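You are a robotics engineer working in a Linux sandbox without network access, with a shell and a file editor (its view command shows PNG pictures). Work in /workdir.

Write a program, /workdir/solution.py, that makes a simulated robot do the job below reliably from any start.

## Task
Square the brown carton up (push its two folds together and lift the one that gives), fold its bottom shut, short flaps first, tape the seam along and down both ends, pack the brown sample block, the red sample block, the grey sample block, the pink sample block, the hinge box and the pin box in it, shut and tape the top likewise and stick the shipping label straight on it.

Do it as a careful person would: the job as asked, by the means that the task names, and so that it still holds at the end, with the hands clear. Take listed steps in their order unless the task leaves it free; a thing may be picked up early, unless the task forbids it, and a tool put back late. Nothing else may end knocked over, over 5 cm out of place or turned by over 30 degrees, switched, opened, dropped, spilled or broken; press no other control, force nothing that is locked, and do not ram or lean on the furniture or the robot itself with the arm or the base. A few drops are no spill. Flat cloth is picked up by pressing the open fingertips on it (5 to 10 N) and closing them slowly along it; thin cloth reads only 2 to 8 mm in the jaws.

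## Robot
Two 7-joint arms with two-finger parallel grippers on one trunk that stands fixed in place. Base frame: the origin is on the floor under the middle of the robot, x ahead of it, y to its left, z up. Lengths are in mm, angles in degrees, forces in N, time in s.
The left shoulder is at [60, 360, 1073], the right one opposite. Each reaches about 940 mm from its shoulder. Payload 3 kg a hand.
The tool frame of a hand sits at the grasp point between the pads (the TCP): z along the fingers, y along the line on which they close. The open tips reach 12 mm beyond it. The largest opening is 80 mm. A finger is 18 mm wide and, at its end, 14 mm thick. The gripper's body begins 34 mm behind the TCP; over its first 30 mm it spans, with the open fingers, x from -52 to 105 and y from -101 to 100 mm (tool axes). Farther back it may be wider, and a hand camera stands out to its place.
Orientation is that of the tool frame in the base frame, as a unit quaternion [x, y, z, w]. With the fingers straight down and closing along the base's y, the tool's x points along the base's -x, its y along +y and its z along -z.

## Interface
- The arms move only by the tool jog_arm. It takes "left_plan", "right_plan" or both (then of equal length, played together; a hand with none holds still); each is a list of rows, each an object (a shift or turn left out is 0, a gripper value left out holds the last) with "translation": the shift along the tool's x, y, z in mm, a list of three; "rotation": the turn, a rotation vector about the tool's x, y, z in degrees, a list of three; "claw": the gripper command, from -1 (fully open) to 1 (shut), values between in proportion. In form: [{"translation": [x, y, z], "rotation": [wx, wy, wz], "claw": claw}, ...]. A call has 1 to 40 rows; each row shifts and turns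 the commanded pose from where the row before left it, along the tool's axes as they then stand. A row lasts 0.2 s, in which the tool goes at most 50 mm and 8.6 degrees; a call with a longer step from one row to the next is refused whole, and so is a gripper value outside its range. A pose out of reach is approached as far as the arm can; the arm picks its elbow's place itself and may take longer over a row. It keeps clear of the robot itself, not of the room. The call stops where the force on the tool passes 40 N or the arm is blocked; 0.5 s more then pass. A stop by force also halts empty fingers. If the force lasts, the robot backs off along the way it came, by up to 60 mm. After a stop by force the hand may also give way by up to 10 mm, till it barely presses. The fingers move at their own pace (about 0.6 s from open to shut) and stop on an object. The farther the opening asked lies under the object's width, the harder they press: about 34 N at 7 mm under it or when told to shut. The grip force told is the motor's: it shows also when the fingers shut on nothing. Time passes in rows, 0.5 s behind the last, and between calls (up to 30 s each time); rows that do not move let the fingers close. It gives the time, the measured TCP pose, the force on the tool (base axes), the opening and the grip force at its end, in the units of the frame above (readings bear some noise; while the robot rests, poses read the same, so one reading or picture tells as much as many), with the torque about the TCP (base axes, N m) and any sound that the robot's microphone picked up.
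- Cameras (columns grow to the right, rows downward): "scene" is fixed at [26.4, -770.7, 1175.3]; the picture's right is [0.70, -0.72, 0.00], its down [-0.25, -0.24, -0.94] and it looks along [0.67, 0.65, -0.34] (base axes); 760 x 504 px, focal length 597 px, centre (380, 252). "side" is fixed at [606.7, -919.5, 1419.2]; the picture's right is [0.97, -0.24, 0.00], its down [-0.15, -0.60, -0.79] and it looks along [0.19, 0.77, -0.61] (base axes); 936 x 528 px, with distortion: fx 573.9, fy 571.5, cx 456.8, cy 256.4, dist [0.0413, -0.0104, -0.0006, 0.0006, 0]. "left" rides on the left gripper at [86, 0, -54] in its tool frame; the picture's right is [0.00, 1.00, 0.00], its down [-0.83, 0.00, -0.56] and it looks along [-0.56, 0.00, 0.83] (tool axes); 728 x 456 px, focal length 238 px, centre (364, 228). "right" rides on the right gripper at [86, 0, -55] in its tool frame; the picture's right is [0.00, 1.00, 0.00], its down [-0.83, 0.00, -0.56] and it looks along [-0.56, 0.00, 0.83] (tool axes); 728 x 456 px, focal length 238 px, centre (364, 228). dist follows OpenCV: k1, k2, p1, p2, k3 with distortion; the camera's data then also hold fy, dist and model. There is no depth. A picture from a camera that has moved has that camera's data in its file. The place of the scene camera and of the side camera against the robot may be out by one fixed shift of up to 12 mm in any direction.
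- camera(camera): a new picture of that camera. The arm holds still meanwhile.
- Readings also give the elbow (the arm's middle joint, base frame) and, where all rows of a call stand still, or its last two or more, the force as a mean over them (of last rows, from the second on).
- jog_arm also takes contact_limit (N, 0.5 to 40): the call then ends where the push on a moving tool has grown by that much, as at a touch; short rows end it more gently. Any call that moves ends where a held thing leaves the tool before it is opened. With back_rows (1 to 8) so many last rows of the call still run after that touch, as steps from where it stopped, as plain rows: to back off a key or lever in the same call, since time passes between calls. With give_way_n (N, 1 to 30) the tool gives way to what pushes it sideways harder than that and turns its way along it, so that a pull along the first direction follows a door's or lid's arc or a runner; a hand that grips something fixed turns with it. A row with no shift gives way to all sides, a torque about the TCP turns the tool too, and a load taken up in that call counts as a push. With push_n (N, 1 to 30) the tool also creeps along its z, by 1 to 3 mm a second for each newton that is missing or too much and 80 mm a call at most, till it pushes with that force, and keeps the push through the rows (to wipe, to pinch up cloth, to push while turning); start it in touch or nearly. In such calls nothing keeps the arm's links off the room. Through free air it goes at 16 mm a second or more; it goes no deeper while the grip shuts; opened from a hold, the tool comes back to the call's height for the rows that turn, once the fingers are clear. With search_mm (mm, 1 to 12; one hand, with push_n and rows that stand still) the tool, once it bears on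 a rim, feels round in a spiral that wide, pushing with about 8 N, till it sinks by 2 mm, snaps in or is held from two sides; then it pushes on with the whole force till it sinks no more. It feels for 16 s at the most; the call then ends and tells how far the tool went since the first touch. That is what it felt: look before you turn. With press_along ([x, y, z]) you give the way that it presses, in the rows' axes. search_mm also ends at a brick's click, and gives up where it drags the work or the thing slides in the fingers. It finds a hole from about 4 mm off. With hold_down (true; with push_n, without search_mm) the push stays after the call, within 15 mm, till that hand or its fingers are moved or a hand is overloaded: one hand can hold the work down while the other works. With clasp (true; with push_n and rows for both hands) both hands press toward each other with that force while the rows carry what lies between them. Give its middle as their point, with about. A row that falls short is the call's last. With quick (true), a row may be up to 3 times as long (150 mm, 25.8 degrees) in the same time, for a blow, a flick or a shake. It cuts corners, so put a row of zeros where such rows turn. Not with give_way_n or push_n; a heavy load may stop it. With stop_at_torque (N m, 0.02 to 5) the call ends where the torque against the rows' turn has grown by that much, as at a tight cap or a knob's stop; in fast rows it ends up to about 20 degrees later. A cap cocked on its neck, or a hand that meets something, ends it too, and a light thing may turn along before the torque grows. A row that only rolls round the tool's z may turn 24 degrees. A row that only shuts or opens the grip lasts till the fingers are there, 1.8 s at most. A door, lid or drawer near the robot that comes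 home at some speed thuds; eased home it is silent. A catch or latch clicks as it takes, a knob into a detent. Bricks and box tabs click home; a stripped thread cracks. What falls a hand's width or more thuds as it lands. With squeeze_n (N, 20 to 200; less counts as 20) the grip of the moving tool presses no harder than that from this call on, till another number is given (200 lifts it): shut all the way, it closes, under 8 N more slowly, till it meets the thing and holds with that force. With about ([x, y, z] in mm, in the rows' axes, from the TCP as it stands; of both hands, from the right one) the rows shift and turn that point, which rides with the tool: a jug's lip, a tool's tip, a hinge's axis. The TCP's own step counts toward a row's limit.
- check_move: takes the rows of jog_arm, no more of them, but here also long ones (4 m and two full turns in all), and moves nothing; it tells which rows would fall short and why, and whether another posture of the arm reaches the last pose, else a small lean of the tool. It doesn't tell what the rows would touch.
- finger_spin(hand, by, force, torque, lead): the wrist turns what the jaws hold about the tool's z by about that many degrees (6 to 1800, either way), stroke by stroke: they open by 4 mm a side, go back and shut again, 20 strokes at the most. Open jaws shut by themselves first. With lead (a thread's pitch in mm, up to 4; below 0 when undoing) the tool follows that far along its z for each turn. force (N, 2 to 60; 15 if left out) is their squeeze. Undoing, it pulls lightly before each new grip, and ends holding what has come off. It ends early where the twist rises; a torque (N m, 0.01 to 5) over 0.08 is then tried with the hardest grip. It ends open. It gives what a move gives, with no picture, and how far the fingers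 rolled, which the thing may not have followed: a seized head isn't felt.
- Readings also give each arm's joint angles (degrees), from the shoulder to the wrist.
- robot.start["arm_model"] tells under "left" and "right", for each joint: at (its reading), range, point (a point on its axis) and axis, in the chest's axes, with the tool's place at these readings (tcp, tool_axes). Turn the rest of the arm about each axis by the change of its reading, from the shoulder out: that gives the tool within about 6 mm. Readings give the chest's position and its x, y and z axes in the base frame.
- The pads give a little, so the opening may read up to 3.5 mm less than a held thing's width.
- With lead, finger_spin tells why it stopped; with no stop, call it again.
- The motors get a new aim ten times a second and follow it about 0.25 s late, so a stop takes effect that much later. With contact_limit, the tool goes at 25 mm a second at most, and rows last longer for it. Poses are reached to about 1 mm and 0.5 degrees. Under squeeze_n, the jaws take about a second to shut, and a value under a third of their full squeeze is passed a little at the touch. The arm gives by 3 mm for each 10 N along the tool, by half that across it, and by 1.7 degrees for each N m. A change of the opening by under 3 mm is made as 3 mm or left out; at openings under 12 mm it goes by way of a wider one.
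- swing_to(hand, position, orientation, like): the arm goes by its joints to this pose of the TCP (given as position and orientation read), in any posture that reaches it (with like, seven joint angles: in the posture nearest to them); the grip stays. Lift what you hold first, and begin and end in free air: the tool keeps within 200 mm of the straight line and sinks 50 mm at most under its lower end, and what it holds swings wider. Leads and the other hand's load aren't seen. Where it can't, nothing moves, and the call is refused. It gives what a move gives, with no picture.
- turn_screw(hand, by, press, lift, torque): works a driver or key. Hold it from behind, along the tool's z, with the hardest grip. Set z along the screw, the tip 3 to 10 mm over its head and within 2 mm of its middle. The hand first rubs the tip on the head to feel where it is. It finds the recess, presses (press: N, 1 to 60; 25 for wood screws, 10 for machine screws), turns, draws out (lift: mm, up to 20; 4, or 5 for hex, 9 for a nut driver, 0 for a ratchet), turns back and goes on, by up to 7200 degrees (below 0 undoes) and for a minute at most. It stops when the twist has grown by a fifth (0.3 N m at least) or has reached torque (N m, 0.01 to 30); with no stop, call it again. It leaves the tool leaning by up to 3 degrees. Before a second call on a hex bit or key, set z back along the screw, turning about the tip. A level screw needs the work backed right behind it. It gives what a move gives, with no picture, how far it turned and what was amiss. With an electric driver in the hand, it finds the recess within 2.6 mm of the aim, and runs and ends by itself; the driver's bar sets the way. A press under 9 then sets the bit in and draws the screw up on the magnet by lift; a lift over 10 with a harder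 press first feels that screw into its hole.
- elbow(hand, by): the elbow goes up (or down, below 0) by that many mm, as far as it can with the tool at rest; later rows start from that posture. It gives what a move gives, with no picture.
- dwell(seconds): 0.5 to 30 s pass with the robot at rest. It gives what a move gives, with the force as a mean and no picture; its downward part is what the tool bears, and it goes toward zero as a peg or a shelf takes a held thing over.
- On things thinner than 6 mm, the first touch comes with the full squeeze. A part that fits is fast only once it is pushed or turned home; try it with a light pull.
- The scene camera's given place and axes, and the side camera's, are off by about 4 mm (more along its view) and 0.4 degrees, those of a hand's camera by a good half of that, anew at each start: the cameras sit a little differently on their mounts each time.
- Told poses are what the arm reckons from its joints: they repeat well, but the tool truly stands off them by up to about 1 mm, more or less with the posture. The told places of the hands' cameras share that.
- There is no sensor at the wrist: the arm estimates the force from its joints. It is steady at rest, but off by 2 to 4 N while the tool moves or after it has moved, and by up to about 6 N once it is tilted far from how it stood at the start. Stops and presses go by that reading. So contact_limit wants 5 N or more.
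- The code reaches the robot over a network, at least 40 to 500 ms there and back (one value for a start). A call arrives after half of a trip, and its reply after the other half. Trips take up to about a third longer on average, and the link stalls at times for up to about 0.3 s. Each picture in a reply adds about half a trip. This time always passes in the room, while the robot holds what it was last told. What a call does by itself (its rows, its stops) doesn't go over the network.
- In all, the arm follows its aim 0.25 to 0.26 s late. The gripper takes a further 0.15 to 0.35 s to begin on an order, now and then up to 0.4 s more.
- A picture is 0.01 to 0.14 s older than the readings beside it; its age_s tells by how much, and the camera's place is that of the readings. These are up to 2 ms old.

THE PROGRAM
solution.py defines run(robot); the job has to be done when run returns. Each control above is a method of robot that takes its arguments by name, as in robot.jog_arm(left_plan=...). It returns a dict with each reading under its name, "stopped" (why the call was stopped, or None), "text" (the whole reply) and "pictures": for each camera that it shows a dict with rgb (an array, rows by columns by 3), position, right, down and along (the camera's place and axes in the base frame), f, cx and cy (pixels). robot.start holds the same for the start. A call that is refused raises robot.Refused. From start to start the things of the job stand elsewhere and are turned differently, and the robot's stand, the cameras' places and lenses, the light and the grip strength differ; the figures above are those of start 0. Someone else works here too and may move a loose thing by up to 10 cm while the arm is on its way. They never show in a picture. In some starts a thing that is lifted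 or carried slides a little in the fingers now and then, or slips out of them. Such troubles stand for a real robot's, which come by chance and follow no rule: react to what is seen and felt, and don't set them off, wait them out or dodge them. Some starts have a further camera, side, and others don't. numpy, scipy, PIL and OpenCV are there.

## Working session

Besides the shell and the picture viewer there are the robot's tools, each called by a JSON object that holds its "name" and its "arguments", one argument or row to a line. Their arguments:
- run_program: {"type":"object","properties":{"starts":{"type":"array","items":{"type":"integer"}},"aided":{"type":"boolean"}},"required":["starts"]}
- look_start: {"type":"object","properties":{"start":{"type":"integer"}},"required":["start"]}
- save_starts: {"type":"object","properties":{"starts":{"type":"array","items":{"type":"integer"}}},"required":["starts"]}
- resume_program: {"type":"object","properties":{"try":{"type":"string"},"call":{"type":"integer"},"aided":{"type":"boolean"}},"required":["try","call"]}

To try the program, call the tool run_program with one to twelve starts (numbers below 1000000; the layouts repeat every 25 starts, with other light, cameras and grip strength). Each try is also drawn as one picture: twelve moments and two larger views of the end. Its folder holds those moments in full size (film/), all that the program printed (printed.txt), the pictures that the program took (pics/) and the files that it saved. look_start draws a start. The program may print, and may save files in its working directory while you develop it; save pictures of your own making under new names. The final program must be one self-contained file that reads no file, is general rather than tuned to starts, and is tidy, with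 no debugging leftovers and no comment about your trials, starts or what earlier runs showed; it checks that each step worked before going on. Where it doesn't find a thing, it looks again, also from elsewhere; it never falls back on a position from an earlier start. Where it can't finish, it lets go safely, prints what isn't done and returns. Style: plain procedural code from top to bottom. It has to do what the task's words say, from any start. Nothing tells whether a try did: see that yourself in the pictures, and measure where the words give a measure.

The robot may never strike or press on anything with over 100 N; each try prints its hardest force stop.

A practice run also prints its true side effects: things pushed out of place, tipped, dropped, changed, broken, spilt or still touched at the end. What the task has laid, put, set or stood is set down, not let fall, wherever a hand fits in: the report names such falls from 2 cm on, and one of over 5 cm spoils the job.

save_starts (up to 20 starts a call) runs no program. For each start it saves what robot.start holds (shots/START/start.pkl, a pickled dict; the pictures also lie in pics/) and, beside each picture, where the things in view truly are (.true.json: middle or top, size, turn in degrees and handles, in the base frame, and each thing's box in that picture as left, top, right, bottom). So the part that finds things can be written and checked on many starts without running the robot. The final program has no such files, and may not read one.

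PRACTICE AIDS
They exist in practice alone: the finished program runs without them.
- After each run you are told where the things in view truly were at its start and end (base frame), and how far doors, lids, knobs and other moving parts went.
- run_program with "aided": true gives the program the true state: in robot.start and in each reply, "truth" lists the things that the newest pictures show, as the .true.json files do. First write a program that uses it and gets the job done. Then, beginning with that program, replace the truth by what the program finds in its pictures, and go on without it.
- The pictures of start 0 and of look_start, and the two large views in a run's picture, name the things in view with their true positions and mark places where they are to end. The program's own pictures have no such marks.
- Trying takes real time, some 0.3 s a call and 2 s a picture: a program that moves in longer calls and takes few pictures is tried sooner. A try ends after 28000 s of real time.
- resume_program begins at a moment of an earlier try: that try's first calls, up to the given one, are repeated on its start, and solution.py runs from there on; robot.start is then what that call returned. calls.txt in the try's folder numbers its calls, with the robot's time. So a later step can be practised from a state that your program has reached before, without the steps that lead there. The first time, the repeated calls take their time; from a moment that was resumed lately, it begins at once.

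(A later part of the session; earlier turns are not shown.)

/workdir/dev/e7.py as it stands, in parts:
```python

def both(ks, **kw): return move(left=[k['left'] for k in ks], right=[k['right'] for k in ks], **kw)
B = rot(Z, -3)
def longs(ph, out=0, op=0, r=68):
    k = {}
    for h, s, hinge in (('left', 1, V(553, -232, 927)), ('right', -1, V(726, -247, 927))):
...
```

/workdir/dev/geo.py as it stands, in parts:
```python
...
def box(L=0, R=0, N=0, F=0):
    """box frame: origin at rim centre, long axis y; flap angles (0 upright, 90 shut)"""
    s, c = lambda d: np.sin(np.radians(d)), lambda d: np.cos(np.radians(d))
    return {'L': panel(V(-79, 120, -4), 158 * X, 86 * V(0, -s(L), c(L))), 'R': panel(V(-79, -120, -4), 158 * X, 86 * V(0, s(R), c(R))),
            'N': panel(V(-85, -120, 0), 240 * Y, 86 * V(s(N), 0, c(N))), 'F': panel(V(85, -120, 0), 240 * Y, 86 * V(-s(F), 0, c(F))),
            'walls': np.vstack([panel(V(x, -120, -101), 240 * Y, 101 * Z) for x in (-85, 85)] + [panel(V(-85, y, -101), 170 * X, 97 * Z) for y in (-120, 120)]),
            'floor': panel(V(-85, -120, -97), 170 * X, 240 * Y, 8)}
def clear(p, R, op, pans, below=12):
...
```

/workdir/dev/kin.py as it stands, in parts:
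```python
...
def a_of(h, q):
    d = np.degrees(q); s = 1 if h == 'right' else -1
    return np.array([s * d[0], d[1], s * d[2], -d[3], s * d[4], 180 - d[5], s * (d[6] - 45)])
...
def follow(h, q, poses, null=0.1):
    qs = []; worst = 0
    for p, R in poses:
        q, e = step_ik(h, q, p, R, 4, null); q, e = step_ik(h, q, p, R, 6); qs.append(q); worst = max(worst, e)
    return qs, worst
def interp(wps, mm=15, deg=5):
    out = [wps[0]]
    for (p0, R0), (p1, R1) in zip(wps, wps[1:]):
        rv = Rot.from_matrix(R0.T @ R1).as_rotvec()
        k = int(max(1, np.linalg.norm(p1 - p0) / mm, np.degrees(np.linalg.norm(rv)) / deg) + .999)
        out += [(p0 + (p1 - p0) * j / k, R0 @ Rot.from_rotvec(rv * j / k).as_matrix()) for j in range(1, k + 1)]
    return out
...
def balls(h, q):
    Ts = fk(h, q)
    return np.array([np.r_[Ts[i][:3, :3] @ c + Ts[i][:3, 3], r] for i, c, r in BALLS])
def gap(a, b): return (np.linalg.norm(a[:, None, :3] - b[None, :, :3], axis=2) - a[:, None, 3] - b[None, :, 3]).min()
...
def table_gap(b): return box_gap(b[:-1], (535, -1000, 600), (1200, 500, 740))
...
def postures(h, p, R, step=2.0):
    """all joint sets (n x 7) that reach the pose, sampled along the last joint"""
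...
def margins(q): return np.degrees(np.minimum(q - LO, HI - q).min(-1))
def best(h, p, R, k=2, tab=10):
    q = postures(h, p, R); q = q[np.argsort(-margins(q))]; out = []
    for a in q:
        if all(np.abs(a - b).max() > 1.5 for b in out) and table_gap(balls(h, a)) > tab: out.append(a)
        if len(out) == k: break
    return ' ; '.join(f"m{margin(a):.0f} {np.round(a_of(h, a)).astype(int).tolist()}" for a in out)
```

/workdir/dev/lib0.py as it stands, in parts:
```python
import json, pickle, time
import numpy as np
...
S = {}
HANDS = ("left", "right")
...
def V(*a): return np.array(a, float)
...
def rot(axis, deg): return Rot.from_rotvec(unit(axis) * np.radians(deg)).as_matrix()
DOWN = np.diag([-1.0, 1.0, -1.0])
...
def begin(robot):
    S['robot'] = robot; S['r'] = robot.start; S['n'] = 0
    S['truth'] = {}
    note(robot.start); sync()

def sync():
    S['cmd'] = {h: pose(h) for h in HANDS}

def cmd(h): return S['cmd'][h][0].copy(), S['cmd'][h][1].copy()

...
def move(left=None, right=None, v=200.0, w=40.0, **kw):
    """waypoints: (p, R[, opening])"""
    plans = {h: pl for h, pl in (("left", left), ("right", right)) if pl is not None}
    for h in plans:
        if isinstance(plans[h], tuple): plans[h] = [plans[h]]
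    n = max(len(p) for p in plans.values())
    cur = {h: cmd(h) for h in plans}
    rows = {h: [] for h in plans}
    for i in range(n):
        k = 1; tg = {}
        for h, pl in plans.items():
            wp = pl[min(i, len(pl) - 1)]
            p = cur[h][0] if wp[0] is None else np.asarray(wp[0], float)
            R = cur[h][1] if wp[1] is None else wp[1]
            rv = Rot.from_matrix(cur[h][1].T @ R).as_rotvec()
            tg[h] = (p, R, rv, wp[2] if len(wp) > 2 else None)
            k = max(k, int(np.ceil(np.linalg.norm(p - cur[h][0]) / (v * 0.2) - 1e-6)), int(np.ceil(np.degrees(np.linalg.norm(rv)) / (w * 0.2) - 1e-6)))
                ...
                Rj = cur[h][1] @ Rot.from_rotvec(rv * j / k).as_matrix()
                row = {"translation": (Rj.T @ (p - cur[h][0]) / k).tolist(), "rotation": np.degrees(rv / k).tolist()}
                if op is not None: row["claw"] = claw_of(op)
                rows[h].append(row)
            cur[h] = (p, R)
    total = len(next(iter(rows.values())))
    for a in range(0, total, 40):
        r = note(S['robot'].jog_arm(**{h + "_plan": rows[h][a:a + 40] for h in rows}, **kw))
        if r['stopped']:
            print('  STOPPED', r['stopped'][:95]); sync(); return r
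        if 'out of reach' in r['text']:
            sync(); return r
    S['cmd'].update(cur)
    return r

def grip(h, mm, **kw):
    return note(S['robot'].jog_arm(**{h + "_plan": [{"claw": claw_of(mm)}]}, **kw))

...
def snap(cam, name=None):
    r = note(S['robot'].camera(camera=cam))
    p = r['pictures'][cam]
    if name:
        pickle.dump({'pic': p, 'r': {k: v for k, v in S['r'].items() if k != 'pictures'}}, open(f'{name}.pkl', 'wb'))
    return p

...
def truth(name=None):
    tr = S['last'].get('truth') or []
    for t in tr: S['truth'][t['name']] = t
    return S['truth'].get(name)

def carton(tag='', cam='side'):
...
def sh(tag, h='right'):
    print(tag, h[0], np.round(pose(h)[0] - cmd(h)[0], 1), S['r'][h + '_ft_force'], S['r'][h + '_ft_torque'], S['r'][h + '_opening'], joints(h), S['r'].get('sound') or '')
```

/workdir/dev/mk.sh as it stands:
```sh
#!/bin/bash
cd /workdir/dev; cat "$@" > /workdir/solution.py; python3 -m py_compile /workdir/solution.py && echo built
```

```bash
cd /workdir/dev; cat > gunk.py <<'EOF'
from lib0 import *
from kin import *
def gun_pose(c, al, s, z, th, cam):
    """c top centre; al azimuth of the start end; roller centre at s along travel, z over the top"""
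    d = -rot(Z, al) @ X
    u = -(np.sin(np.radians(th)) * d + np.cos(np.radians(th)) * Z)
    v = -(np.cos(np.radians(th)) * d - np.sin(np.radians(th)) * Z)
    G = np.column_stack([u, v, np.cross(u, v)])
    p = c + s * d + z * Z - 189 * u + 27 * v
    return p, G @ (DOWN if cam < 0 else rot(Z, 180) @ DOWN)
def path(c, al, cam, t0=-58, t1=66):
    k = [(-150, -50, t0), (-133, -50, t0), (-133, 0, t0), (-129, 9, -35), (-120, 13, 0), (0, 13, 8), (120, 13, 15), (129, 9, 45), (133, 0, t1), (133, -55, t1), (133, -55, 40)]
    return [gun_pose(c, al, *a, cam) for a in k]
if __name__ == '__main__':
  for top in (841, 927):
    for cx, cy in ((670, -290), (670, -200), (670, -380)):
      for al in (-30, -45, -60):
        for cam in (-1, 1):
            wps = path(V(cx, cy, top), al, cam)
            P = interp(wps, 20, 6)
            ms = []
            for p, R in P:
                q = postures('right', p, R, 4)
                ms.append(margins(q).max() if len(q) else -1)
            q = postures('right', *P[len(P) // 2], 4); q = q[np.argsort(-margins(q))]
            res = []
            seen = []
            for a in q:
                if any(np.abs(a - b).max() < 1.5 for b in seen): continue
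                seen.append(a)
                q1, e1 = follow('right', a, P[len(P) // 2:]); q0, e0 = follow('right', a, P[len(P) // 2::-1])
                qs = q0[::-1] + q1
                res.append((round(max(e0, e1)), round(min(map(margin, qs))), round(min(table_gap(balls('right', q)) for q in qs)), np.round(a_of('right', a)).astype(int).tolist()))
                if len(seen) > 2: break
            res.sort(key=lambda r: (r[0], -r[1]))
            print(top, cx, cy, al, cam, 'pt', round(min(ms)), res[:1])
EOF
python3 gunk.py
```

```text
841 670 -290 -30 -1 pt -1 [(79, 0, 49, [-29, 13, 21, 129, 104, 74, 27])]
841 670 -290 -30 1 pt -1 [(145, 0, 102, [99, -54, -97, 129, 76, 33, -153])]
841 670 -290 -45 -1 pt 4 [(0, 6, 36, [-81, 54, 87, 130, 109, 25, -1])]
841 670 -290 -45 1 pt 15 [(115, 0, 36, [-66, 17, 64, 134, 119, 56, -165])]
841 670 -290 -60 -1 pt -1 [(52, 0, 36, [-78, 32, 82, 134, 142, 40, -13])]
841 670 -290 -60 1 pt -1 [(198, 0, 36, [-75, 23, 78, 135, 142, 46, -185])]
841 670 -200 -30 -1 pt -1 [(55, 0, 43, [25, 13, -24, 130, 118, 75, 27])]
841 670 -200 -30 1 pt -1 [(62, 0, 68, [-59, 26, 65, 128, 106, 53, -161])]
841 670 -200 -45 -1 pt 2 [(11, 0, 36, [-68, 42, 81, 129, 128, 33, -9])]
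841 670 -200 -45 1 pt 2 [(154, 0, 36, [-56, 19, 65, 132, 131, 50, -173])]
841 670 -200 -60 -1 pt -1 [(74, 0, 36, [-62, 26, 75, 133, 156, 44, -17])]
841 670 -200 -60 1 pt -1 [(222, 0, 85, [-70, 69, 86, 128, 164, 29, 115])]
841 670 -380 -30 -1 pt -1 [(104, 0, 80, [-1, 16, -21, 125, 101, 88, 31])]
841 670 -380 -30 1 pt -1 [(136, 0, 87, [-81, 34, 68, 125, 79, 58, -149])]
841 670 -380 -45 -1 pt -1 [(51, 0, 40, [97, -27, -109, 131, 103, 52, 19])]
841 670 -380 -45 1 pt -1 [(62, 0, 35, [63, 62, -85, 138, 153, 113, -125])]
841 670 -380 -60 -1 pt 4 [(10, 0, 36, [-90, 45, 85, 132, 125, 31, -9])]
841 670 -380 -60 1 pt 4 [(156, 0, 36, [-82, 19, 73, 135, 128, 50, -173])]
927 670 -290 -30 -1 pt -1 [(98, 0, 135, [56, 7, -67, 129, 108, 80, 39])]
927 670 -290 -30 1 pt -1 [(103, 0, 107, [56, 7, -67, 129, 108, 80, -141])]
927 670 -290 -45 -1 pt 4 [(0, 2, 122, [-88, 48, 99, 129, 108, 21, 11])]
927 670 -290 -45 1 pt 5 [(66, 0, 122, [4, -2, -7, 134, 121, 60, -149])]
927 670 -290 -60 -1 pt -1 [(136, 0, 60, [99, -94, -85, 125, -159, 16, -121])]
927 670 -290 -60 1 pt -1 [(137, 0, 59, [-81, 94, 95, 125, -159, 16, 59])]
927 670 -200 -30 -1 pt -1 [(44, 0, 127, [3, 2, 0, 129, 113, 66, 35])]
927 670 -200 -30 1 pt -1 [(43, 0, 122, [3, 2, 0, 129, 113, 66, -145])]
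927 670 -200 -45 -1 pt -1 [(77, 0, 122, [-79, 29, 94, 128, 127, 32, 7])]
927 670 -200 -45 1 pt -1 [(163, 0, 122, [-80, 24, 94, 129, 127, 36, -169])]
927 670 -200 -60 -1 pt -1 [(51, 0, 51, [-70, 99, 96, 127, -163, 28, -121])]
927 670 -200 -60 1 pt -1 [(54, 0, 51, [-70, 99, 96, 127, -163, 28, 59])]
927 670 -380 -30 -1 pt -1 [(97, 0, 140, [50, 21, -76, 125, 109, 99, 43])]
927 670 -380 -30 1 pt -1 [(65, 0, 130, [85, -67, -85, 129, 41, 29, -121])]
927 670 -380 -45 -1 pt -1 [(64, 0, 123, [-102, 17, 92, 131, 103, 54, 31])]
927 670 -380 -45 1 pt -1 [(68, 0, 120, [78, -17, -88, 131, 103, 54, -149])]
927 670 -380 -60 -1 pt -1 [(66, 0, 122, [-15, -4, 6, 136, 129, 55, 27])]
927 670 -380 -60 1 pt -1 [(114, 0, 122, [76, -27, -80, 132, 125, 35, -169])]
```

```bash
cd /workdir/dev; python3 - <<'EOF'
s=open('lib0.py').read()
s=s.replace("""    rows = {h: [] for h in plans}
    for i in range(n):""","""    rows = {h: [] for h in plans}; owner = []
    for i in range(n):""")
s=s.replace("""        for h in plans:
            p, R, rv, op = tg[h]""","""        owner += [i] * k
        for h in plans:
            p, R, rv, op = tg[h]""")
s=s.replace("""        if r['stopped']:
            print('  STOPPED', r['stopped'][:95]); sync(); return r""","""        if r['stopped']:
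            print('  STOPPED', r['stopped'][:95]); sync()
            if 'held thing left' in r['stopped'] and S.get('persist') and S.get('depth', 0) < 6:
                i = owner[a + int(re.search(r'row (\\d+)', r['stopped']).group(1)) - 1]
                S['depth'] = S.get('depth', 0) + 1
                r = move(**{h: pl[min(i, len(pl) - 1):] for h, pl in plans.items()}, v=v, w=w, **kw)
                S['depth'] -= 1
            return r""")
s=s.replace("import json, pickle, time","import json, pickle, re, time")
s+='''
def both(ks, **kw): return move(left=[k['left'] for k in ks], right=[k['right'] for k in ks], **kw)
def sh2(tag): sh(tag, 'left'); sh(tag, 'right')
'''
open('lib0.py','w').write(s)
EOF
cat > e9.py <<'EOF'
C = V(665, -265, 927); B = rot(Z, 45)
def short_pose(y, z, lean=0, op=80, c=C, B=B):
    return {h: (c + B @ V(-35, s * y, z), B @ rot(X, -s * lean) @ DOWN, op) for h, s in (('left', 1), ('right', -1))}
SHORT = [(190, 75, 0), (135, 72, 0), (128, 50, 6), (128, 18, 12), (128, -5, 12), (131, -26, 5)]
def long_pose(ph, r=62, back=0, c=C, B=B, y=70):
    out = {}; a = np.radians(ph)
    for h, s, R in (('left', 1, rot(X, -30) @ rot(Y, 20) @ rot(Z, 180) @ DOWN), ('right', -1, rot(Y, -45) @ rot(Z, 0) @ DOWN)):
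        dv = V(-s * np.sin(a), 0, np.cos(a)); n = V(s * np.cos(a), 0, np.sin(a))
        tip = V(85 * s, y, 0) + r * dv + (2 + back) * n
        corners = np.array([[x, y, 0] for x in (-9, 9) for y in (-14, 14)]) @ R.T
        out[h] = (c + B @ (tip - 12 * R[:, 2] - n * (corners @ n).min()), B @ R, 0)
    return out
EOF
cat > t3.py <<'EOF'
from lib0 import *
from geo import *
from kin import *
exec(open('e9.py').read())
for y,z,l in SHORT+[(155,-26,0)]:
    k=short_pose(y,z,l)
    p,R,op=k['left']
    pans=box(); pans.pop('L'); pans.pop('R')
    print(y,z,l,clear(B.T@(p-C),B.T@R,op,pans,20), '|', best('left',p,R,1), '|', best('right',*k['right'][:2],1))
for ph in (0,20,45,60,80):
    k=long_pose(ph)
    for h in HANDS:
        p,R,op=k[h]
        print(ph,h,clear(B.T@(p-C),B.T@R,op,box(90,90,ph,ph),8), best(h,p,R,1))
    q={h:(lambda q:q[np.argmax(margins(q))])(postures(h,*k[h][:2])) for h in HANDS if len(postures(h,*k[h][:2]))}
    if len(q)==2: print('   gap',gap(balls('left',q['left']),balls('right',q['right'])))
EOF
python3 t3.py
```

```text
190 75 0 {} | m72 [47, 27, 3, 91, -1, 62, 95] | m65 [-3, 34, -3, 80, 2, 66, -51]
135 72 0 {} | m61 [51, 38, -3, 73, 2, 69, 93] | m73 [-3, 26, 0, 93, 0, 61, -47]
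128 50 6 {'body:N': 16, 'cam:N': 15} | m62 [47, 37, 2, 81, -2, 57, 95] | m70 [-5, 29, 3, 91, 3, 65, -49]
128 18 12 {'body:N': 16, 'cam:N': 15, 'stick:N': 13} | m63 [48, 36, 1, 89, -2, 43, 95] | m65 [-3, 34, -1, 87, 9, 68, -53]
128 -5 12 {'body:N': 16, 'cam:N': 15, 'stick:N': 13, 'wrist:N': 15} | m61 [49, 38, 0, 89, -2, 41, 95] | m63 [-3, 36, 0, 88, 9, 66, -53]
131 -26 5 {'body:N': 16, 'cam:N': 15, 'stick:N': 9, 'wrist:N': 2, 'body:walls': 11, 'block:walls': 11, 'cam:walls': 18} | m57 [47, 42, 2, 83, -2, 50, 95] | m65 [-5, 34, 3, 94, 2, 55, -49]
155 -26 0 {'body:N': 16, 'wrist:N': 2, 'body:walls': 10, 'block:walls': 16, 'f-:walls': 3, 's-:walls': 6} | m59 [51, 40, -2, 85, 2, 55, 93] | m63 [-2, 36, -2, 93, 1, 52, -49]
0 left {'body:F': 5, 'f+:F': 0, 'f-:F': 0, 's+:F': 8, 's-:F': 8} m32 [-10, 66, 70, 80, -46, 43, -87]
0 right {'f+:N': 1, 'f-:N': 1} m25 [81, -71, -90, 149, -85, 28, 7]
   gap 161.05613052135135
20 left {'f+:F': 3, 'f-:F': 1} m34 [-9, 65, 69, 81, -46, 42, -85]
20 right {'f+:N': 0, 'f-:N': 0} m29 [116, 22, -110, 145, 95, 43, -111]
   gap 116.94819352682345
45 left {'f+:F': 5, 'f-:F': 1} m35 [-7, 64, 67, 83, -45, 39, -83]
45 right {'f+:N': 0, 'f-:N': 0} m33 [90, -8, -76, 141, 85, 16, -113]
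   gap 66.7304366451542
60 left {'f+:F': 6, 'f-:F': 1} m36 [-5, 62, 64, 84, -43, 36, -83]
60 right {'f+:N': 1, 'f-:N': 1} m34 [107, -14, -92, 140, 84, 10, -115]
   gap 46.56768742204078
80 left {'f+:F': 7, 'f-:F': 1} m36 [-3, 62, 61, 85, -42, 33, -83]
80 right {'f+:N': 0, 'f-:N': 0} m37 [119, -17, -103, 137, 88, 7, -121]
   gap 29.881561952437494
```

```bash
cd /workdir/dev; cat > e9.py <<'EOF'
C = V(665, -265, 927); B = rot(Z, 45)
def short_pose(y, z, lean=0, op=80, c=C, B=B):
    return {h: (c + B @ V(-33, s * y, z), B @ rot(X, -s * lean) @ DOWN, op) for h, s in (('left', 1), ('right', -1))}
SHORT = [(190, 75, 0), (135, 72, 0), (128, 50, 6), (128, 18, 12), (128, -5, 12), (131, -24, 5)]
def long_pose(ph, r=62, back=0, c=C, B=B, y=60):
    out = {}
    for h, s, a, R in (('left', 1, ph[0], rot(X, -30) @ rot(Y, 30) @ rot(Z, 180) @ DOWN), ('right', -1, ph[1], rot(Y, -28) @ DOWN)):
        a = np.radians(a)
        dv = V(-s * np.sin(a), 0, np.cos(a)); n = V(s * np.cos(a), 0, np.sin(a))
        tip = V(85 * s, y, 0) + r * dv + (2 + back) * n
        corners = np.array([[x, y, 0] for x in (-9, 9) for y in (-14, 14)]) @ R.T
        out[h] = (c + B @ (tip - 12 * R[:, 2] - n * (corners @ n).min()), B @ R, 0)
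    return out
def box_frame(cam='scene'):
    snap(cam); t = truth('brown carton inside')
    print('   inside', t)
    return t

def run(robot):
    begin(robot); S['persist'] = True
    def at(c, al, z, op, th=88):
        Bx = rot(Z, al); R = rot(Z, al + th - 90) @ DOWN
        return {h: (V(c[0], c[1], z) + Bx @ V(0, 121 * s, 0), R, op) for h, s in (('left', 1), ('right', -1))}
    c0 = V(643, -241, 0)
    both([at(c0, 0, 1000, 0, 85)] * 2); both([at(c0, 0, 1004, 0, 85)])
    both([at(c0 + (C - c0) * k / 5, 9 * k, 1004, 0, 92) for k in range(1, 6)], w=25); both([at(C, 45, 1000, 0, 92)])
    both([at(C, 45, 1000, 80, 92)] * 4); both([at(C, 45, 1045, 80, 92)]); carton('turned', 'scene'); box_frame()
    both([short_pose(190, 118)] + [short_pose(*a) for a in SHORT[:1]], v=100)
    for a in SHORT[1:] + [(145, -24, 0), (153, -24, 0), (159, -24, 0)]:
        both([short_pose(*a)], v=50); sh2(a); carton(a, 'scene')
    both([short_pose(*a) for a in ((135, -24, 3), (128, -5, 10), (128, 30, 10), (135, 90, 0))], v=80); carton('set', 'scene'); box_frame('left')
EOF
sed -i 's/^for y,z,l in SHORT.*/for y,z,l in []:/; s/for ph in (0,20,45,60,80):/for ph in ((0,0),(20,20),(50,50),(88,30),(30,88)):/; s/box(90,90,ph,ph)/box(90,90,ph[1],ph[0])/' t3.py; python3 t3.py; ./mk.sh lib0.py e9.py
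```

```text
(0, 0) left {'body:F': 5, 'f+:F': 0, 'f-:F': 0} m23 [-10, 76, 78, 72, -44, 51, -95]
(0, 0) right {'f+:N': 0, 'f-:N': 0} m32 [103, 48, -104, 142, 83, 64, -95]
   gap 153.39471692339262
(20, 20) left {'f+:F': 3, 'f-:F': 1} m24 [-8, 72, 74, 74, -39, 47, -95]
(20, 20) right {'f+:N': 1, 'f-:N': 1} m35 [101, 48, -101, 139, 84, 63, -93]
   gap 109.63592103770674
(50, 50) left {'f+:F': 6, 'f-:F': 1} m26 [-7, 72, 72, 77, -39, 44, -93]
(50, 50) right {'f+:N': 0, 'f-:N': 0} m38 [98, 38, -93, 136, 81, 53, -91]
   gap 51.27892719427213
(88, 30) left {'f-:L': 6, 'body:F': 5, 'f+:F': 7, 'f-:F': 1} m26 [-5, 72, 68, 78, -38, 39, -93]
(88, 30) right {'f+:N': 0, 'f-:N': 0} m36 [102, 37, -99, 138, 78, 53, -91]
   gap 62.023787310927304
(30, 88) left {'f+:F': 4, 'f-:F': 1} m25 [-8, 74, 75, 75, -43, 47, -93]
(30, 88) right {'f+:L': 6, 'f-:L': 6, 'f+:N': 0, 'f-:N': 0} m41 [92, 58, -90, 133, 96, 67, -93]
   gap 56.53569283754523
built
```

{"name": "resume_program", "arguments": {
  "try": "023_start2",
  "call": 62,
  "aided": true
}}

```text
start 2: the program ran to its end; ended at 131 s after 28 calls; force stops 0; side effects: none; picture: runs/028_start2/film.png
truly, at the start (base frame, mm): brown carton middle [735.0, -205.0, 742.0], turned -90.0 degrees; sample block middle [592.0, 147.0, 751.0], turned 164.0 degrees; brown carton inside top [690.0, -205.0, 828.0], turned -90.0 degrees; sample block middle [670.0, -5.0, 751.0], turned -103.0 degrees; sample block middle [708.0, 196.0, 751.0], turned 53.0 degrees; sample block middle [654.0, 75.0, 751.0], turned 2.0 degrees; hinge box middle [773.0, 30.0, 756.0], turned -86.0 degrees; pin box middle [847.0, 160.0, 756.0], turned 83.0 degrees; shipping label middle [865.0, 25.0, 815.0], turned -90.0 degrees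; brown carton back bottom flap middle [641.0, -375.0, 752.0], turned to 0.0 degrees (shut 90.0, open 0.0); brown carton right bottom flap middle [645.0, -410.0, 745.0], turned to -0.0 degrees (shut 90.0, open 0.0); brown carton back wall middle [735.0, -375.0, 752.0], turned to 178.0 degrees (shut 90.0, open 0.0); brown carton front bottom flap middle [641.0, -205.0, 742.0], turned to 0.0 degrees (shut 90.0, open 0.0); brown carton left bottom flap middle [645.0, -170.0, 749.0], turned to 0.0 degrees (shut 90.0, open 0.0); brown carton right wall middle [735.0, -410.0, 745.0], turned to 2.0 degrees (shut 90.0, open 0.0); brown carton left wall middle [735.0, -170.0, 749.0], turned to 2.0 degrees (shut 90.0, open 0.0)
truly, at the end (base frame, mm): brown carton middle [601.0, -329.0, 876.0], turned -44.0 degrees; sample block middle [592.0, 147.0, 751.0], turned 164.0 degrees; brown carton inside top [661.0, -266.0, 921.0], turned -44.0 degrees; sample block middle [670.0, -5.0, 751.0], turned -103.0 degrees; sample block middle [708.0, 196.0, 751.0], turned 53.0 degrees; sample block middle [654.0, 75.0, 751.0], turned 2.0 degrees; hinge box middle [773.0, 30.0, 756.0], turned -86.0 degrees; pin box middle [847.0, 160.0, 756.0], turned 83.0 degrees; shipping label middle [865.0, 25.0, 815.0], turned -90.0 degrees; brown carton left bottom flap middle [605.0, -213.0, 922.0], turned to 91.2 degrees (shut 90.0, open 0.0); brown carton right bottom flap middle [720.0, -322.0, 919.0], turned to 95.5 degrees (shut 90.0, open 0.0); brown carton right wall middle [750.0, -352.0, 876.0], turned to 88.8 degrees (shut 90.0, open 0.0); brown carton left wall middle [575.0, -183.0, 876.0], turned to 88.8 degrees (shut 90.0, open 0.0); brown carton front bottom flap middle [601.0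, -329.0, 970.0], turned to -0.2 degrees (shut 90.0, open 0.0); brown carton back bottom flap middle [725.0, -206.0, 970.0], turned to -1.2 degrees (shut 90.0, open 0.0); brown carton back wall middle [724.0, -206.0, 876.0], turned to 91.2 degrees (shut 90.0, open 0.0)
truly, parts that move: brown carton back bottom flap turns from 90 (shut) to 0 (open) degrees: 0 at the start, -1.2 to 0 on the way, -1.2 at the end; brown carton right bottom flap turns from 90 (shut) to 0 (open) degrees: -0 at the start, -0.1 to 172 on the way, 95.5 at the end; brown carton back wall turns from 90 (shut) to 0 (open) degrees: 178 at the start, 88.8 to 178 on the way, 91.2 at the end; brown carton front bottom flap turns from 90 (shut) to 0 (open) degrees: 0 at the start, -0.2 to 0 on the way, -0.2 at the end; brown carton left bottom flap turns from 90 (shut) to 0 (open) degrees: 0 at the start, 0 to 172 on the way, 91.2 at the end; brown carton right wall turns from 90 (shut) to 0 (open) degrees: 2 at the start, 2 to 91.2 on the way, 88.8 at the end; brown carton left wall turns from 90 (shut) to 0 (open) degrees: 2 at the start, 2 to 91.2 on the way, 88.8 at the end; brown carton right top flap turns from 90 (shut) to 0 (open) degrees: 0.4 at the start, 0.4 to 0.4 on the way, 0.4 at the end
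=[595.0, -332.0, 888.0] yaw=-44.0 tilt=94 bbf=-1 fbf=-0 lbf=38 lw=89 rbf=36 rtf=0 rw=89
(128, 50, 6) l [-0.8  0.2  1.2] [-2.6, 1.6, 2.8] [-0.11, -0.27, 0.06] 79.5 [53, 37, -6, 81, 4, 57, 92] 
(128, 50, 6) r [ 0.6 -0.7  1.8] [3.7, -1.4, 2.8] [0.19, 0.32, -0.14] 79.5 [3, 30, -7, 90, 9, 66, -52] 
<(128, 50, 6)> c=[601.0, -328.0, 876.0] yaw=-44.0 tilt=90 bbf=-1 fbf=-0 lbf=47 ltf=-0 lw=89 rbf=45 rw=89
(128, 18, 12) l [ 0.4 -0.6  4.2] [-0.2, -0.4, 5.4] [-0.3, -0.32, -0.12] 80.1 [54, 36, -6, 89, 4, 43, 92] 
(128, 18, 12) r [-0.4  1.   2.5] [0.3, 1.0, 5.3] [0.29, 0.26, 0.0] 80.1 [1, 34, -6, 86, 12, 70, -55] 
<(128, 18, 12)> c=[601.0, -328.0, 876.0] yaw=-44.0 tilt=90 fbf=-0 lbf=65 ltf=-0 lw=89 rbf=66 rtf=0 rw=89
(128, -5, 12) l [ 1.2 -1.   4.2] [2.7, -0.8, 5.7] [-0.44, -0.11, -0.15] 80.1 [54, 38, -6, 89, 4, 41, 92] 
(128, -5, 12) r [-0.8  2.   1.8] [-1.4, 3.0, 4.4] [0.24, 0.1, -0.01] 80.1 [1, 36, -5, 87, 12, 67, -55] 
<(128, -5, 12)> c=[601.0, -328.0, 876.0] yaw=-44.0 tilt=90 fbf=-0 lbf=93 ltf=-0 lw=89 rbf=98 rtf=0 rw=89
(131, -24, 5) l [ 0.5 -1.   2.5] [0.2, -0.1, 5.7] [-0.23, -0.15, 0.08] 80.1 [53, 42, -5, 83, 4, 50, 91] 
(131, -24, 5) r [-1.1  0.9  1.5] [-0.7, 1.4, 3.8] [0.03, 0.17, -0.05] 80.1 [3, 35, -7, 93, 9, 56, -53] 
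<(131, -24, 5)> c=[600.0, -328.0, 876.0] yaw=-44.0 tilt=90 fbf=-0 lbf=129 ltf=-0 lw=89 rbf=133 rtf=0 rw=89
(145, -24, 0) l [ 0.6 -1.2  1.3] [3.5, -3.5, 1.6] [-0.05, -0.27, -0.06] 80.1 [53, 42, -5, 82, 4, 56, 91] 
(145, -24, 0) r [-1.8  2.7 -1.8] [-1.9, 3.6, -1.0] [0.03, 0.33, -0.12] 80.1 [5, 35, -8, 95, 6, 52, -51] 
<(145, -24, 0)> c=[600.0, -327.0, 877.0] yaw=-44.0 tilt=90 fbf=-0 lbf=149 ltf=-0 lw=89 rbf=155 rtf=0 rw=89
(153, -24, 0) l [ 0.3 -0.6  0.4] [2.9, -5.2, 0.0] [0.13, -0.25, 0.08] 80.1 [53, 40, -5, 84, 4, 55, 91] 
(153, -24, 0) r [-2.3  2.7 -2.2] [-3.1, 2.9, -1.1] [0.08, 0.1, -0.07] 80.1 [4, 36, -8, 93, 6, 52, -52] 
<(153, -24, 0)> c=[597.0, -325.0, 879.0] yaw=-44.0 tilt=90 fbf=-0 lbf=157 ltf=-0 lw=89 rbf=172 rtf=0 rw=89
(159, -24, 0) l [ 1.3 -1.3  0.9] [6.1, -8.2, 0.5] [0.16, -0.17, -0.01] 80.1 [53, 39, -5, 86, 4, 54, 91] 
(159, -24, 0) r [-2.6  4.6 -2.4] [-5.5, 5.6, -0.7] [0.15, 0.11, -0.12] 80.1 [4, 36, -8, 92, 6, 53, -52] 
<(159, -24, 0)> c=[600.0, -328.0, 881.0] yaw=-44.0 tilt=91 fbf=-0 lbf=172 ltf=-0 lw=89 rbf=172 rtf=0 rw=89
<set> c=[601.0, -329.0, 876.0] yaw=-44.0 tilt=90 bbf=-1 bw=91 fbf=-0 lbf=91 lw=89 rbf=96 rw=89
   inside {'name': 'brown carton inside', 'top': [661.0, -266.0, 921.0], 'size': [228.0, 158.0], 'yaw': -44.0}
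```

```bash
cd /workdir/dev
tail -3 ../runs/028_start2/calls.txt | cut -c1-150
python3 - <<'EOF'
s=open('e9.py').read()
s=s[:s.index('def run(robot)')].replace("C = V(665, -265, 927); B = rot(Z, 45)","C = V(662, -267, 927); B = rot(Z, 46)")
s+='''
def hold_pose(ph, y=95, dz=0, lean=30, c=C, B=B, r=72):
    a = np.radians(ph); R = rot(X, -lean) @ rot(Z, -90) @ DOWN
    half = min(40, 85 - r * np.sin(a))
    low = 12 * np.cos(np.radians(lean)) + 9 * np.sin(np.radians(lean))
    return (c + B @ V(0, y, r * np.cos(a) + 2 + low + dz), B @ R, 2 * half)
def gun_pose(s, z, th, c=C, B=B):
    d = B @ Y
    u = -(np.sin(np.radians(th)) * d + np.cos(np.radians(th)) * Z)
    v = -(np.cos(np.radians(th)) * d - np.sin(np.radians(th)) * Z)
    return c + s * d + z * Z - 189 * u + 27 * v, np.column_stack([u, v, np.cross(u, v)]) @ DOWN
def tape(tag=''):
    for t in S['last'].get('truth') or []:
        if 'tape' in t['name']: print('   ', tag, {k: v for k, v in t.items() if k not in ('box', 'handles', 'foot_top_z')})
'''
open('f1.py','w').write(s)
open('e10.py','w').write('''
def run(robot):
    begin(robot); S['persist'] = True
    k = long_pose((0, 0), back=25)
    both([{h: (cmd(h)[0] + 50 * Z, None, 0) for h in HANDS}])
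    both([{h: (k[h][0] + 90 * Z, k[h][1], 0) for h in HANDS}]); both([k, long_pose((0, 0), back=6)], v=100); sh2('at'); carton('at', 'scene')
    for seq in (((0, 0), (10, 10), (20, 20)), ((35, 35), (50, 50)), ((65, 45), (78, 40), (88, 35)), ((70, 45), (50, 55), (45, 70), (42, 80), (42, 88))):
        both([long_pose(a) for a in seq], v=50); sh2(seq[-1]); carton(seq[-1], 'scene')
    both([long_pose((42, 65)), long_pose((42, 42)), long_pose((35, 35), back=30)], v=80); carton('set', 'scene')
    R = rot(Z, 10) @ DOWN
    g = V(640, -659, 767) + 48 * rot(Z, 10) @ X
    move(right=(cmd('right')[0] + V(0, -100, 80), None), left=(cmd('left')[0] + 60 * Z, None))
    move(right=[(g + 250 * Z, R, 50), (g + 100 * Z, R, 50), (g, R, 50)], left=hold_pose(45, dz=60))
    for k in range(3):
        grip('right', 0); sh('grip')
        move(right=(g + 25 * Z, R), v=40); sh('lift')
        if S['r']['right_opening'] > 15: break
        move(right=[(g + 25 * Z, R, 50), (g + 25 * Z, R, 50), (g, R, 50)], v=40)
    move(right=(g + 150 * Z, R), v=100)
    move(left=[hold_pose(a) for a in (45, 55, 65, 75, 85, 90)] + [hold_pose(90, dz=-3)], v=50); sh('hold', 'left'); carton('hold', 'scene'); box_frame('left')
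''')
open('t3.py','w').write('''
from lib0 import *
from geo import *
from kin import *
exec(open('f1.py').read())
for ph in (45,90):
    p,R,op=hold_pose(ph); print(B.T@R[:,0], op, best('left',p,R,2), clear(B.T@(p-C),B.T@R,op,box(90,90,ph,ph),8))
R = rot(Z, 10) @ DOWN
g = V(640, -659, 767) + 48 * rot(Z, 10) @ X
wps=[(g+150*Z,R),(V(680,-600,1080),rot(Z,-44)@DOWN),gun_pose(-190,0,-40),gun_pose(-133,-50,-40),gun_pose(-133,0,-40),gun_pose(-120,13,0),gun_pose(120,13,10),gun_pose(133,0,55),gun_pose(133,-55,55)]
q=postures('right',*wps[0]); q=q[np.argmax(margins(q))]
for a,b in zip(wps,wps[1:]):
    qs,e=follow('right',q,interp([a,b])); q=qs[-1]; print(np.round(b[0]),round(e,1),round(min(map(margin,qs))),np.round(a_of('right',q)), best('right',*b,2))
''')
EOF
python3 t3.py; ./mk.sh lib0.py f1.py e10.py
```

```text
88 130.8 s jog_arm
89 130.9 s camera
90 131.1 s camera
[-2.06523485e-16  8.66025404e-01 -5.00000000e-01] 68.17662350913716 m61 [18, 38, 34, 92, -40, 29, 27] ; m56 [84, 43, -45, 92, 48, 32, -25] {'f-:N': 0, 'f+:F': 0}
[-2.06523485e-16  8.66025404e-01 -5.00000000e-01] 26.0 m57 [19, 42, 31, 93, -45, 25, 31] ; m56 [75, 43, -32, 93, 42, 24, -23] {'f+:L': 4, 'f-:L': 4, 'f-:N': 0, 'f+:F': 0}
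[ 680. -600. 1080.] 0.0 65 [-14.  21.  -8.  89.   3.  70.  21.] m79 [-22, 20, 1, 89, 0, 70, 23] ; m55 [107, -41, -109, 87, -40, 80, 45]
[ 901. -498. 1054.] 14.0 5 [-52.  71.  64.  66.  46.  42. 108.] m18 [-21, 53, 3, 63, 100, 68, 101] ; m16 [136, -62, -134, 64, 66, 50, 103]
[ 860. -458. 1004.] 0.0 11 [-58.  68.  64.  83.  57.  37.  94.] m30 [-21, 47, 4, 81, 104, 68, 89] ; m30 [131, -57, -133, 81, 76, 48, 89]
[ 860. -458. 1054.] 0.0 21 [-58.  63.  65.  83.  59.  37.  98.] m26 [-20, 42, 2, 82, 104, 68, 93] ; m26 [130, -53, -132, 82, 76, 47, 93]
[ 768. -369. 1129.] 0.0 22 [-75.  58.  86. 110.  69.  21.  49.] m65 [-58, 26, 53, 109, 98, 50, 45] ; m53 [107, -46, -102, 109, 82, 31, 45]
[ 571. -179. 1131.] 0.0 25 [-90.  49. 108. 139. 139.  20. -18.] m31 [-101, 32, 117, 143, 133, 32, 1] ; m31 [79, -32, -63, 143, 133, 32, 1]
[ 466.  -78. 1058.] 0.0 4 [-99.  26. 126. 157. 160.  48. -62.] m4 [-104, 23, 132, 158, 160, 49, -59] ; m4 [76, -23, -48, 158, 160, 49, -59]
[ 466.  -78. 1003.] 0.0 4 [-92.  13. 118. 159. 159.  61. -56.] m9 [-73, 44, 92, 156, 155, 49, -85] ; m9 [107, -44, -88, 156, 155, 49, -85]
built
```

{"name": "resume_program", "arguments": {
  "try": "028_start2",
  "call": 90,
  "aided": true
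}}

```text
start 2: the program ran to its end; ended at 159 s after 22 calls; force stops 1, the hardest at 49 N; side effects: sp gun is still touched; sp carton back bottom is still touched; sp carton front bottom is still touched; picture: runs/029_start2/film.png
truly, at the start (base frame, mm): brown carton middle [735.0, -205.0, 742.0], turned -90.0 degrees; sample block middle [592.0, 147.0, 751.0], turned 164.0 degrees; brown carton inside top [690.0, -205.0, 828.0], turned -90.0 degrees; sample block middle [670.0, -5.0, 751.0], turned -103.0 degrees; sample block middle [708.0, 196.0, 751.0], turned 53.0 degrees; sample block middle [654.0, 75.0, 751.0], turned 2.0 degrees; hinge box middle [773.0, 30.0, 756.0], turned -86.0 degrees; pin box middle [847.0, 160.0, 756.0], turned 83.0 degrees; shipping label middle [865.0, 25.0, 815.0], turned -90.0 degrees; brown carton back bottom flap middle [641.0, -375.0, 752.0], turned to 0.0 degrees (shut 90.0, open 0.0); brown carton right bottom flap middle [645.0, -410.0, 745.0], turned to -0.0 degrees (shut 90.0, open 0.0); brown carton back wall middle [735.0, -375.0, 752.0], turned to 178.0 degrees (shut 90.0, open 0.0); brown carton front bottom flap middle [641.0, -205.0, 742.0], turned to 0.0 degrees (shut 90.0, open 0.0); brown carton left bottom flap middle [645.0, -170.0, 749.0], turned to 0.0 degrees (shut 90.0, open 0.0); brown carton right wall middle [735.0, -410.0, 745.0], turned to 2.0 degrees (shut 90.0, open 0.0); brown carton left wall middle [735.0, -170.0, 749.0], turned to 2.0 degrees (shut 90.0, open 0.0)
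truly, at the end (base frame, mm): brown carton middle [602.0, -327.0, 876.0], turned -44.0 degrees; sample block middle [592.0, 147.0, 751.0], turned 164.0 degrees; brown carton inside top [662.0, -265.0, 921.0], turned -44.0 degrees; sample block middle [670.0, -5.0, 751.0], turned -103.0 degrees; sample block middle [708.0, 196.0, 751.0], turned 53.0 degrees; sample block middle [654.0, 75.0, 751.0], turned 2.0 degrees; hinge box middle [773.0, 30.0, 756.0], turned -86.0 degrees; pin box middle [847.0, 160.0, 756.0], turned 83.0 degrees; shipping label middle [865.0, 25.0, 815.0], turned -90.0 degrees; brown carton left bottom flap middle [606.0, -212.0, 922.0], turned to 91.1 degrees (shut 90.0, open 0.0); red tape gun middle [728.0, -625.0, 919.0], turned 10.0 degrees; brown carton left wall middle [576.0, -181.0, 876.0], turned to 88.7 degrees (shut 90.0, open 0.0); brown carton front bottom flap middle [602.0, -327.0, 970.0], turned to -0.0 degrees (shut 90.0, open 0.0); brown carton back bottom flap middle [725.0, -204.0, 970.0], turned to -1.0 degrees (shut 90.0, open 0.0); brown carton back wall middle [725.0, -205.0, 876.0], turned to 91.3 degrees (shut 90.0, open 0.0); brown carton right bottom flap middle [721.0, -320.0, 919.0], turned to 95.3 degrees (shut 90.0, open 0.0)
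truly, parts that move: brown carton back bottom flap turns from 90 (shut) to 0 (open) degrees: 0 at the start, -1.2 to 0 on the way, -1 at the end; brown carton right bottom flap turns from 90 (shut) to 0 (open) degrees: -0 at the start, -0.1 to 172 on the way, 95.3 at the end; brown carton back wall turns from 90 (shut) to 0 (open) degrees: 178 at the start, 88.8 to 178 on the way, 91.3 at the end; brown carton front bottom flap turns from 90 (shut) to 0 (open) degrees: 0 at the start, -0.2 to 0 on the way, -0 at the end; brown carton left bottom flap turns from 90 (shut) to 0 (open) degrees: 0 at the start, 0 to 172 on the way, 91.1 at the end; brown carton right wall turns from 90 (shut) to 0 (open) degrees: 2 at the start, 2 to 91.2 on the way, 88.8 at the end; brown carton left wall turns from 90 (shut) to 0 (open) degrees: 2 at the start, 2 to 91.2 on the way, 88.7 at the end; brown carton right top flap turns from 90 (shut) to 0 (open) degrees: 0.4 at the start, 0.4 to 0.4 on the way, 0.4 at the end
-52] 
<(20, 20)> c=[601.0, -329.0, 876.0] yaw=-44.0 tilt=90 bbf=-1 bw=91 fbf=-0 lbf=91 lw=89 rbf=96 rw=89
  TEXT left hand out of reach, approached as far as the arm can: row 1 (row 1: joint 7 at its end (1 is at the shoulder); short by 6.0 mm and 7.0 degrees)
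(50, 50) l [0. 0. 0.] [-0.2, -1.2, 1.2] [0.05, -0.09, -0.12] 0.0 [58, 64, -60, 30, 64, 108, 119] 
(50, 50) r [0. 0. 0.] [-0.2, 0.7, -1.1] [0.06, 0.02, -0.02] 0.0 [4, 6, -6, 115, 11, 52, -53] 
<(50, 50)> c=[601.0, -329.0, 876.0] yaw=-44.0 tilt=90 bbf=-1 bw=91 fbf=-0 lbf=91 lw=89 rbf=96 rw=89
  TEXT left hand out of reach, approached as far as the arm can: row 1 (row 1: joint 7 at its end (1 is at the shoulder); short by 6.0 mm and 7.0 degrees)
(88, 35) l [0. 0. 0.] [0.0, -1.3, 1.8] [0.09, -0.17, -0.05] 0.0 [60, 67, -73, 31, 77, 111, 119] 
(88, 35) r [0. 0. 0.] [-0.9, 0.9, -0.9] [-0.14, 0.01, -0.05] 0.0 [4, 5, -6, 117, 12, 50, -54] 
<(88, 35)> c=[601.0, -329.0, 876.0] yaw=-44.0 tilt=90 bbf=-1 bw=91 fbf=-0 lbf=91 lw=89 rbf=96 rw=89
  TEXT left hand out of reach, approached as far as the arm can: row 1 (row 1: joint 7 at its end (1 is at the shoulder); short by 6.0 mm and 6.0 degrees)
(42, 88) l [0. 0. 0.] [-0.3, 0.1, 1.7] [-0.11, -0.19, 0.04] 0.0 [63, 71, -86, 35, 89, 113, 118] 
(42, 88) r [0. 0. 0.] [-0.4, 0.8, -0.4] [-0.05, -0.15, -0.15] 0.0 [-72, 14, 74, 119, -6, 48, -41] 
<(42, 88)> c=[601.0, -329.0, 876.0] yaw=-44.0 tilt=90 bbf=-1 bw=91 fbf=-0 lbf=91 lw=89 rbf=96 rw=89
  TEXT left hand out of reach, approached as far as the arm can: row 1 (row 1: joint 7 at its end (1 is at the shoulder); short by 6.0 mm and 6.0 degrees)
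<set> c=[601.0, -329.0, 876.0] yaw=-44.0 tilt=90 bbf=-1 bw=91 fbf=-0 lbf=91 lw=89 rbf=96 rw=89
  TEXT left hand out of reach, approached as far as the arm can: row 1 (row 1: joint 7 at its end (1 is at the shoulder); short by 8.0 mm and 0.0 degrees)
grip r [-0.2  1.2 -0.8] [-0.3, -0.9, 0.0] [0.02, -0.37, -0.05] 21.9 [-52, 56, 32, 89, -38, 46, -14] 
lift r [ 0.   0.4 -0.8] [0.1, 1.1, -4.8] [-0.2, 0.44, -0.14] 21.9 [-53, 54, 34, 90, -36, 48, -15] 
  TEXT stops so far: 1, the hardest at 49 N
  STOPPED stopped in row 13 (left hand): the force on the tool passed its limit at 49 N (the readings are
hold l [0. 0. 0.] [-1.4, 0.4, 5.5] [0.28, -0.21, 0.06] 26.1 [101, 80, -89, 89, 98, 64, -36] 
<hold> c=[602.0, -327.0, 876.0] yaw=-44.0 tilt=90 bbf=-1 bw=91 fbf=-0 lbf=91 lw=89 rbf=95
   inside {'name': 'brown carton inside', 'top': [662.0, -265.0, 921.0], 'size': [228.0, 158.0], 'yaw': -44.0}
```

```bash
cd /workdir; python3 -c "
import pickle
for s in (2,7):
  d=pickle.load(open(f'shots/{s}/start.pkl','rb'))
  for h in ('left','right'):
    m=d['arm_model'][h]
    print(h,[ (j['at'],j['range']) for j in m['joints']] if 'joints' in m else m)
  print(d['chest position'])
"; head -12 runs/029_start2/printed.txt
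```

```text
left {'at': [9.29, 7.47, 4.85, 123.29, -0.83, 49.28, 14.62], 'range': [[-164.0, 164.0], [-99.0, 99.0], [-164.0, 164.0], [6.0, 174.0], [-164.0, 164.0], [-33.0, 179.0], [-209.0, 119.0]], 'point': [[60.0, 360.0, 0.0], [60.0, 360.0, 0.0], [100.5, 353.4, 313.3], [179.8, 333.3, 302.6], [513.8, 247.3, 114.6], [513.8, 247.3, 114.6], [598.9, 225.1, 7.6]], 'axis': [[0.0, 0.0, -1.0], [0.1615, 0.9869, 0.0], [-0.1282, 0.021, -0.9915], [0.2436, 0.9698, -0.011], [-0.7332, 0.1915, 0.6525], [0.2528, 0.9675, 0.0], [0.0002, 0.0, 1.0]], 'slides': [False, False, False, False, False, False, False], 'tcp': [598.8, 225.1, -92.4], 'tool_axes': [[-1.0, 0.0003, 0.0002], [0.0003, 1.0, 0.0], [-0.0002, 0.0, -1.0]]}
right {'at': [5.31, 9.22, -0.36, 120.11, 0.22, 50.7, 5.05], 'range': [[-164.0, 164.0], [-99.0, 99.0], [-164.0, 164.0], [6.0, 174.0], [-164.0, 164.0], [-33.0, 179.0], [-209.0, 119.0]], 'point': [[60.0, -360.0, 0.0], [60.0, -360.0, 0.0], [110.4, -355.3, 311.9], [191.5, -348.3, 298.7], [539.6, -318.3, 119.2], [539.6, -318.3, 119.2], [627.2, -310.7, 12.2]], 'axis': [[0.0, 0.0, 1.0], [-0.0925, 0.9957, 0.0], [0.1595, 0.0148, 0.9871], [-0.0864, 0.9963, -0.001], [0.7707, 0.0662, -0.6337], [-0.084, 0.9965, 0.0019], [-0.0005, 0.0019, -1.0]], 'slides': [False, False, False, False, False, False, False], 'tcp': [627.2, -310.5, -87.8], 'tool_axes': [[-1.0, 0.0041, 0.0005], [0.0041, 1.0, 0.0019], [-0.0005, 0.0019, -1.0]]}
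[0.1, 0.1, 1072.9]
left {'at': [-33.46, -22.78, -0.13, 140.57, -0.01, 62.19, -33.48], 'range': [[-164.0, 164.0], [-99.0, 99.0], [-164.0, 164.0], [6.0, 174.0], [-164.0, 164.0], [-33.0, 179.0], [-209.0, 119.0]], 'point': [[60.0, 360.0, 0.0], [60.0, 360.0, 0.0], [-42.1, 292.5, 291.4], [21.3, 334.6, 323.3], [336.4, 543.7, 217.2], [336.4, 543.7, 217.2], [409.8, 592.3, 110.2]], 'axis': [[0.0, 0.0, -1.0], [-0.5513, 0.8343, 0.0], [0.323, 0.2135, -0.922], [-0.553, 0.8332, -0.0009], [-0.7373, -0.4889, 0.4663], [-0.553, 0.8332, -0.0007], [-0.0005, 0.0004, 1.0]], 'slides': [False, False, False, False, False, False, False], 'tcp': [409.8, 592.3, 10.2], 'tool_axes': [[-1.0, -0.0015, -0.0005], [-0.0015, 1.0, -0.0004], [0.0005, -0.0004, -1.0]]}
right {'at': [6.27, -5.52, 5.24, 140.37, 0.71, 45.12, 11.01], 'range': [[-164.0, 164.0], [-99.0, 99.0], [-164.0, 164.0], [6.0, 174.0], [-164.0, 164.0], [-33.0, 179.0], [-209.0, 119.0]], 'point': [[60.0, -360.0, 0.0], [60.0, -360.0, 0.0], [29.8, -363.3, 314.5], [110.2, -346.9, 322.4], [434.3, -282.9, 110.0], [434.3, -282.9, 110.0], [520.7, -266.1, 3.0]], 'axis': [[0.0, 0.0, 1.0], [-0.1092, 0.994, 0.0], [-0.0957, -0.0105, 0.9954], [-0.1992, 0.9799, -0.0088], [0.6957, 0.1351, -0.7055], [-0.1906, 0.9817, 0.0], [0.0001, 0.0001, -1.0]], 'slides': [False, False, False, False, False, False, False], 'tcp': [520.7, -266.1, -97.0], 'tool_axes': [[-1.0, 0.0004, -0.0001], [0.0004, 1.0, 0.0001], [0.0001, 0.0001, -1.0]]}
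[-0.0, 0.0, 1073.1]
  TEXT left hand out of reach, approached as far as the arm can: row 6 (row 6: joint 7 at its end (1 is at the shoulder); short by 6.0 mm and 6.0 degrees)
  TEXT left hand out of reach, approached as far as the arm can: row 1 (row 1: joint 7 at its end (1 is at the shoulder); short by 8.0 mm and 7.0 degrees)
at l [0. 0. 0.] [-0.4, -0.3, 1.4] [0.01, -0.14, 0.13] 0.0 [56, 62, -51, 30, 56, 106, 120] 
at r [0. 0. 0.] [0.3, -0.5, 0.9] [0.14, 0.07, -0.08] 0.0 [4, 8, -6, 110, 9, 56, -52] 
<at> c=[601.0, -329.0, 876.0] yaw=-44.0 tilt=90 bbf=-1 bw=91 fbf=-0 lbf=91 lw=89 rbf=96 rw=89
  TEXT left hand out of reach, approached as far as the arm can: row 1 (row 1: joint 7 at its end (1 is at the shoulder); short by 8.0 mm and 8.0 degrees)
(20, 20) l [0. 0. 0.] [-0.1, -0.4, 1.2] [0.03, -0.06, 0.08] 0.0 [56, 62, -51, 30, 56, 106, 120] 
(20, 20) r [0. 0. 0.] [0.3, -2.1, 0.4] [0.29, -0.01, -0.01] 0.0 [4, 7, -6, 113, 10, 54, -52] 
<(20, 20)> c=[601.0, -329.0, 876.0] yaw=-44.0 tilt=90 bbf=-1 bw=91 fbf=-0 lbf=91 lw=89 rbf=96 rw=89
  TEXT left hand out of reach, approached as far as the arm can: row 1 (row 1: joint 7 at its end (1 is at the shoulder); short by 6.0 mm and 7.0 degrees)
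(50, 50) l [0. 0. 0.] [-0.2, -1.2, 1.2] [0.05, -0.09, -0.12] 0.0 [58, 64, -60, 30, 64, 108, 119] 
(50, 50) r [0. 0. 0.] [-0.2, 0.7, -1.1] [0.06, 0.02, -0.02] 0.0 [4, 6, -6, 115, 11, 52, -53] 
```

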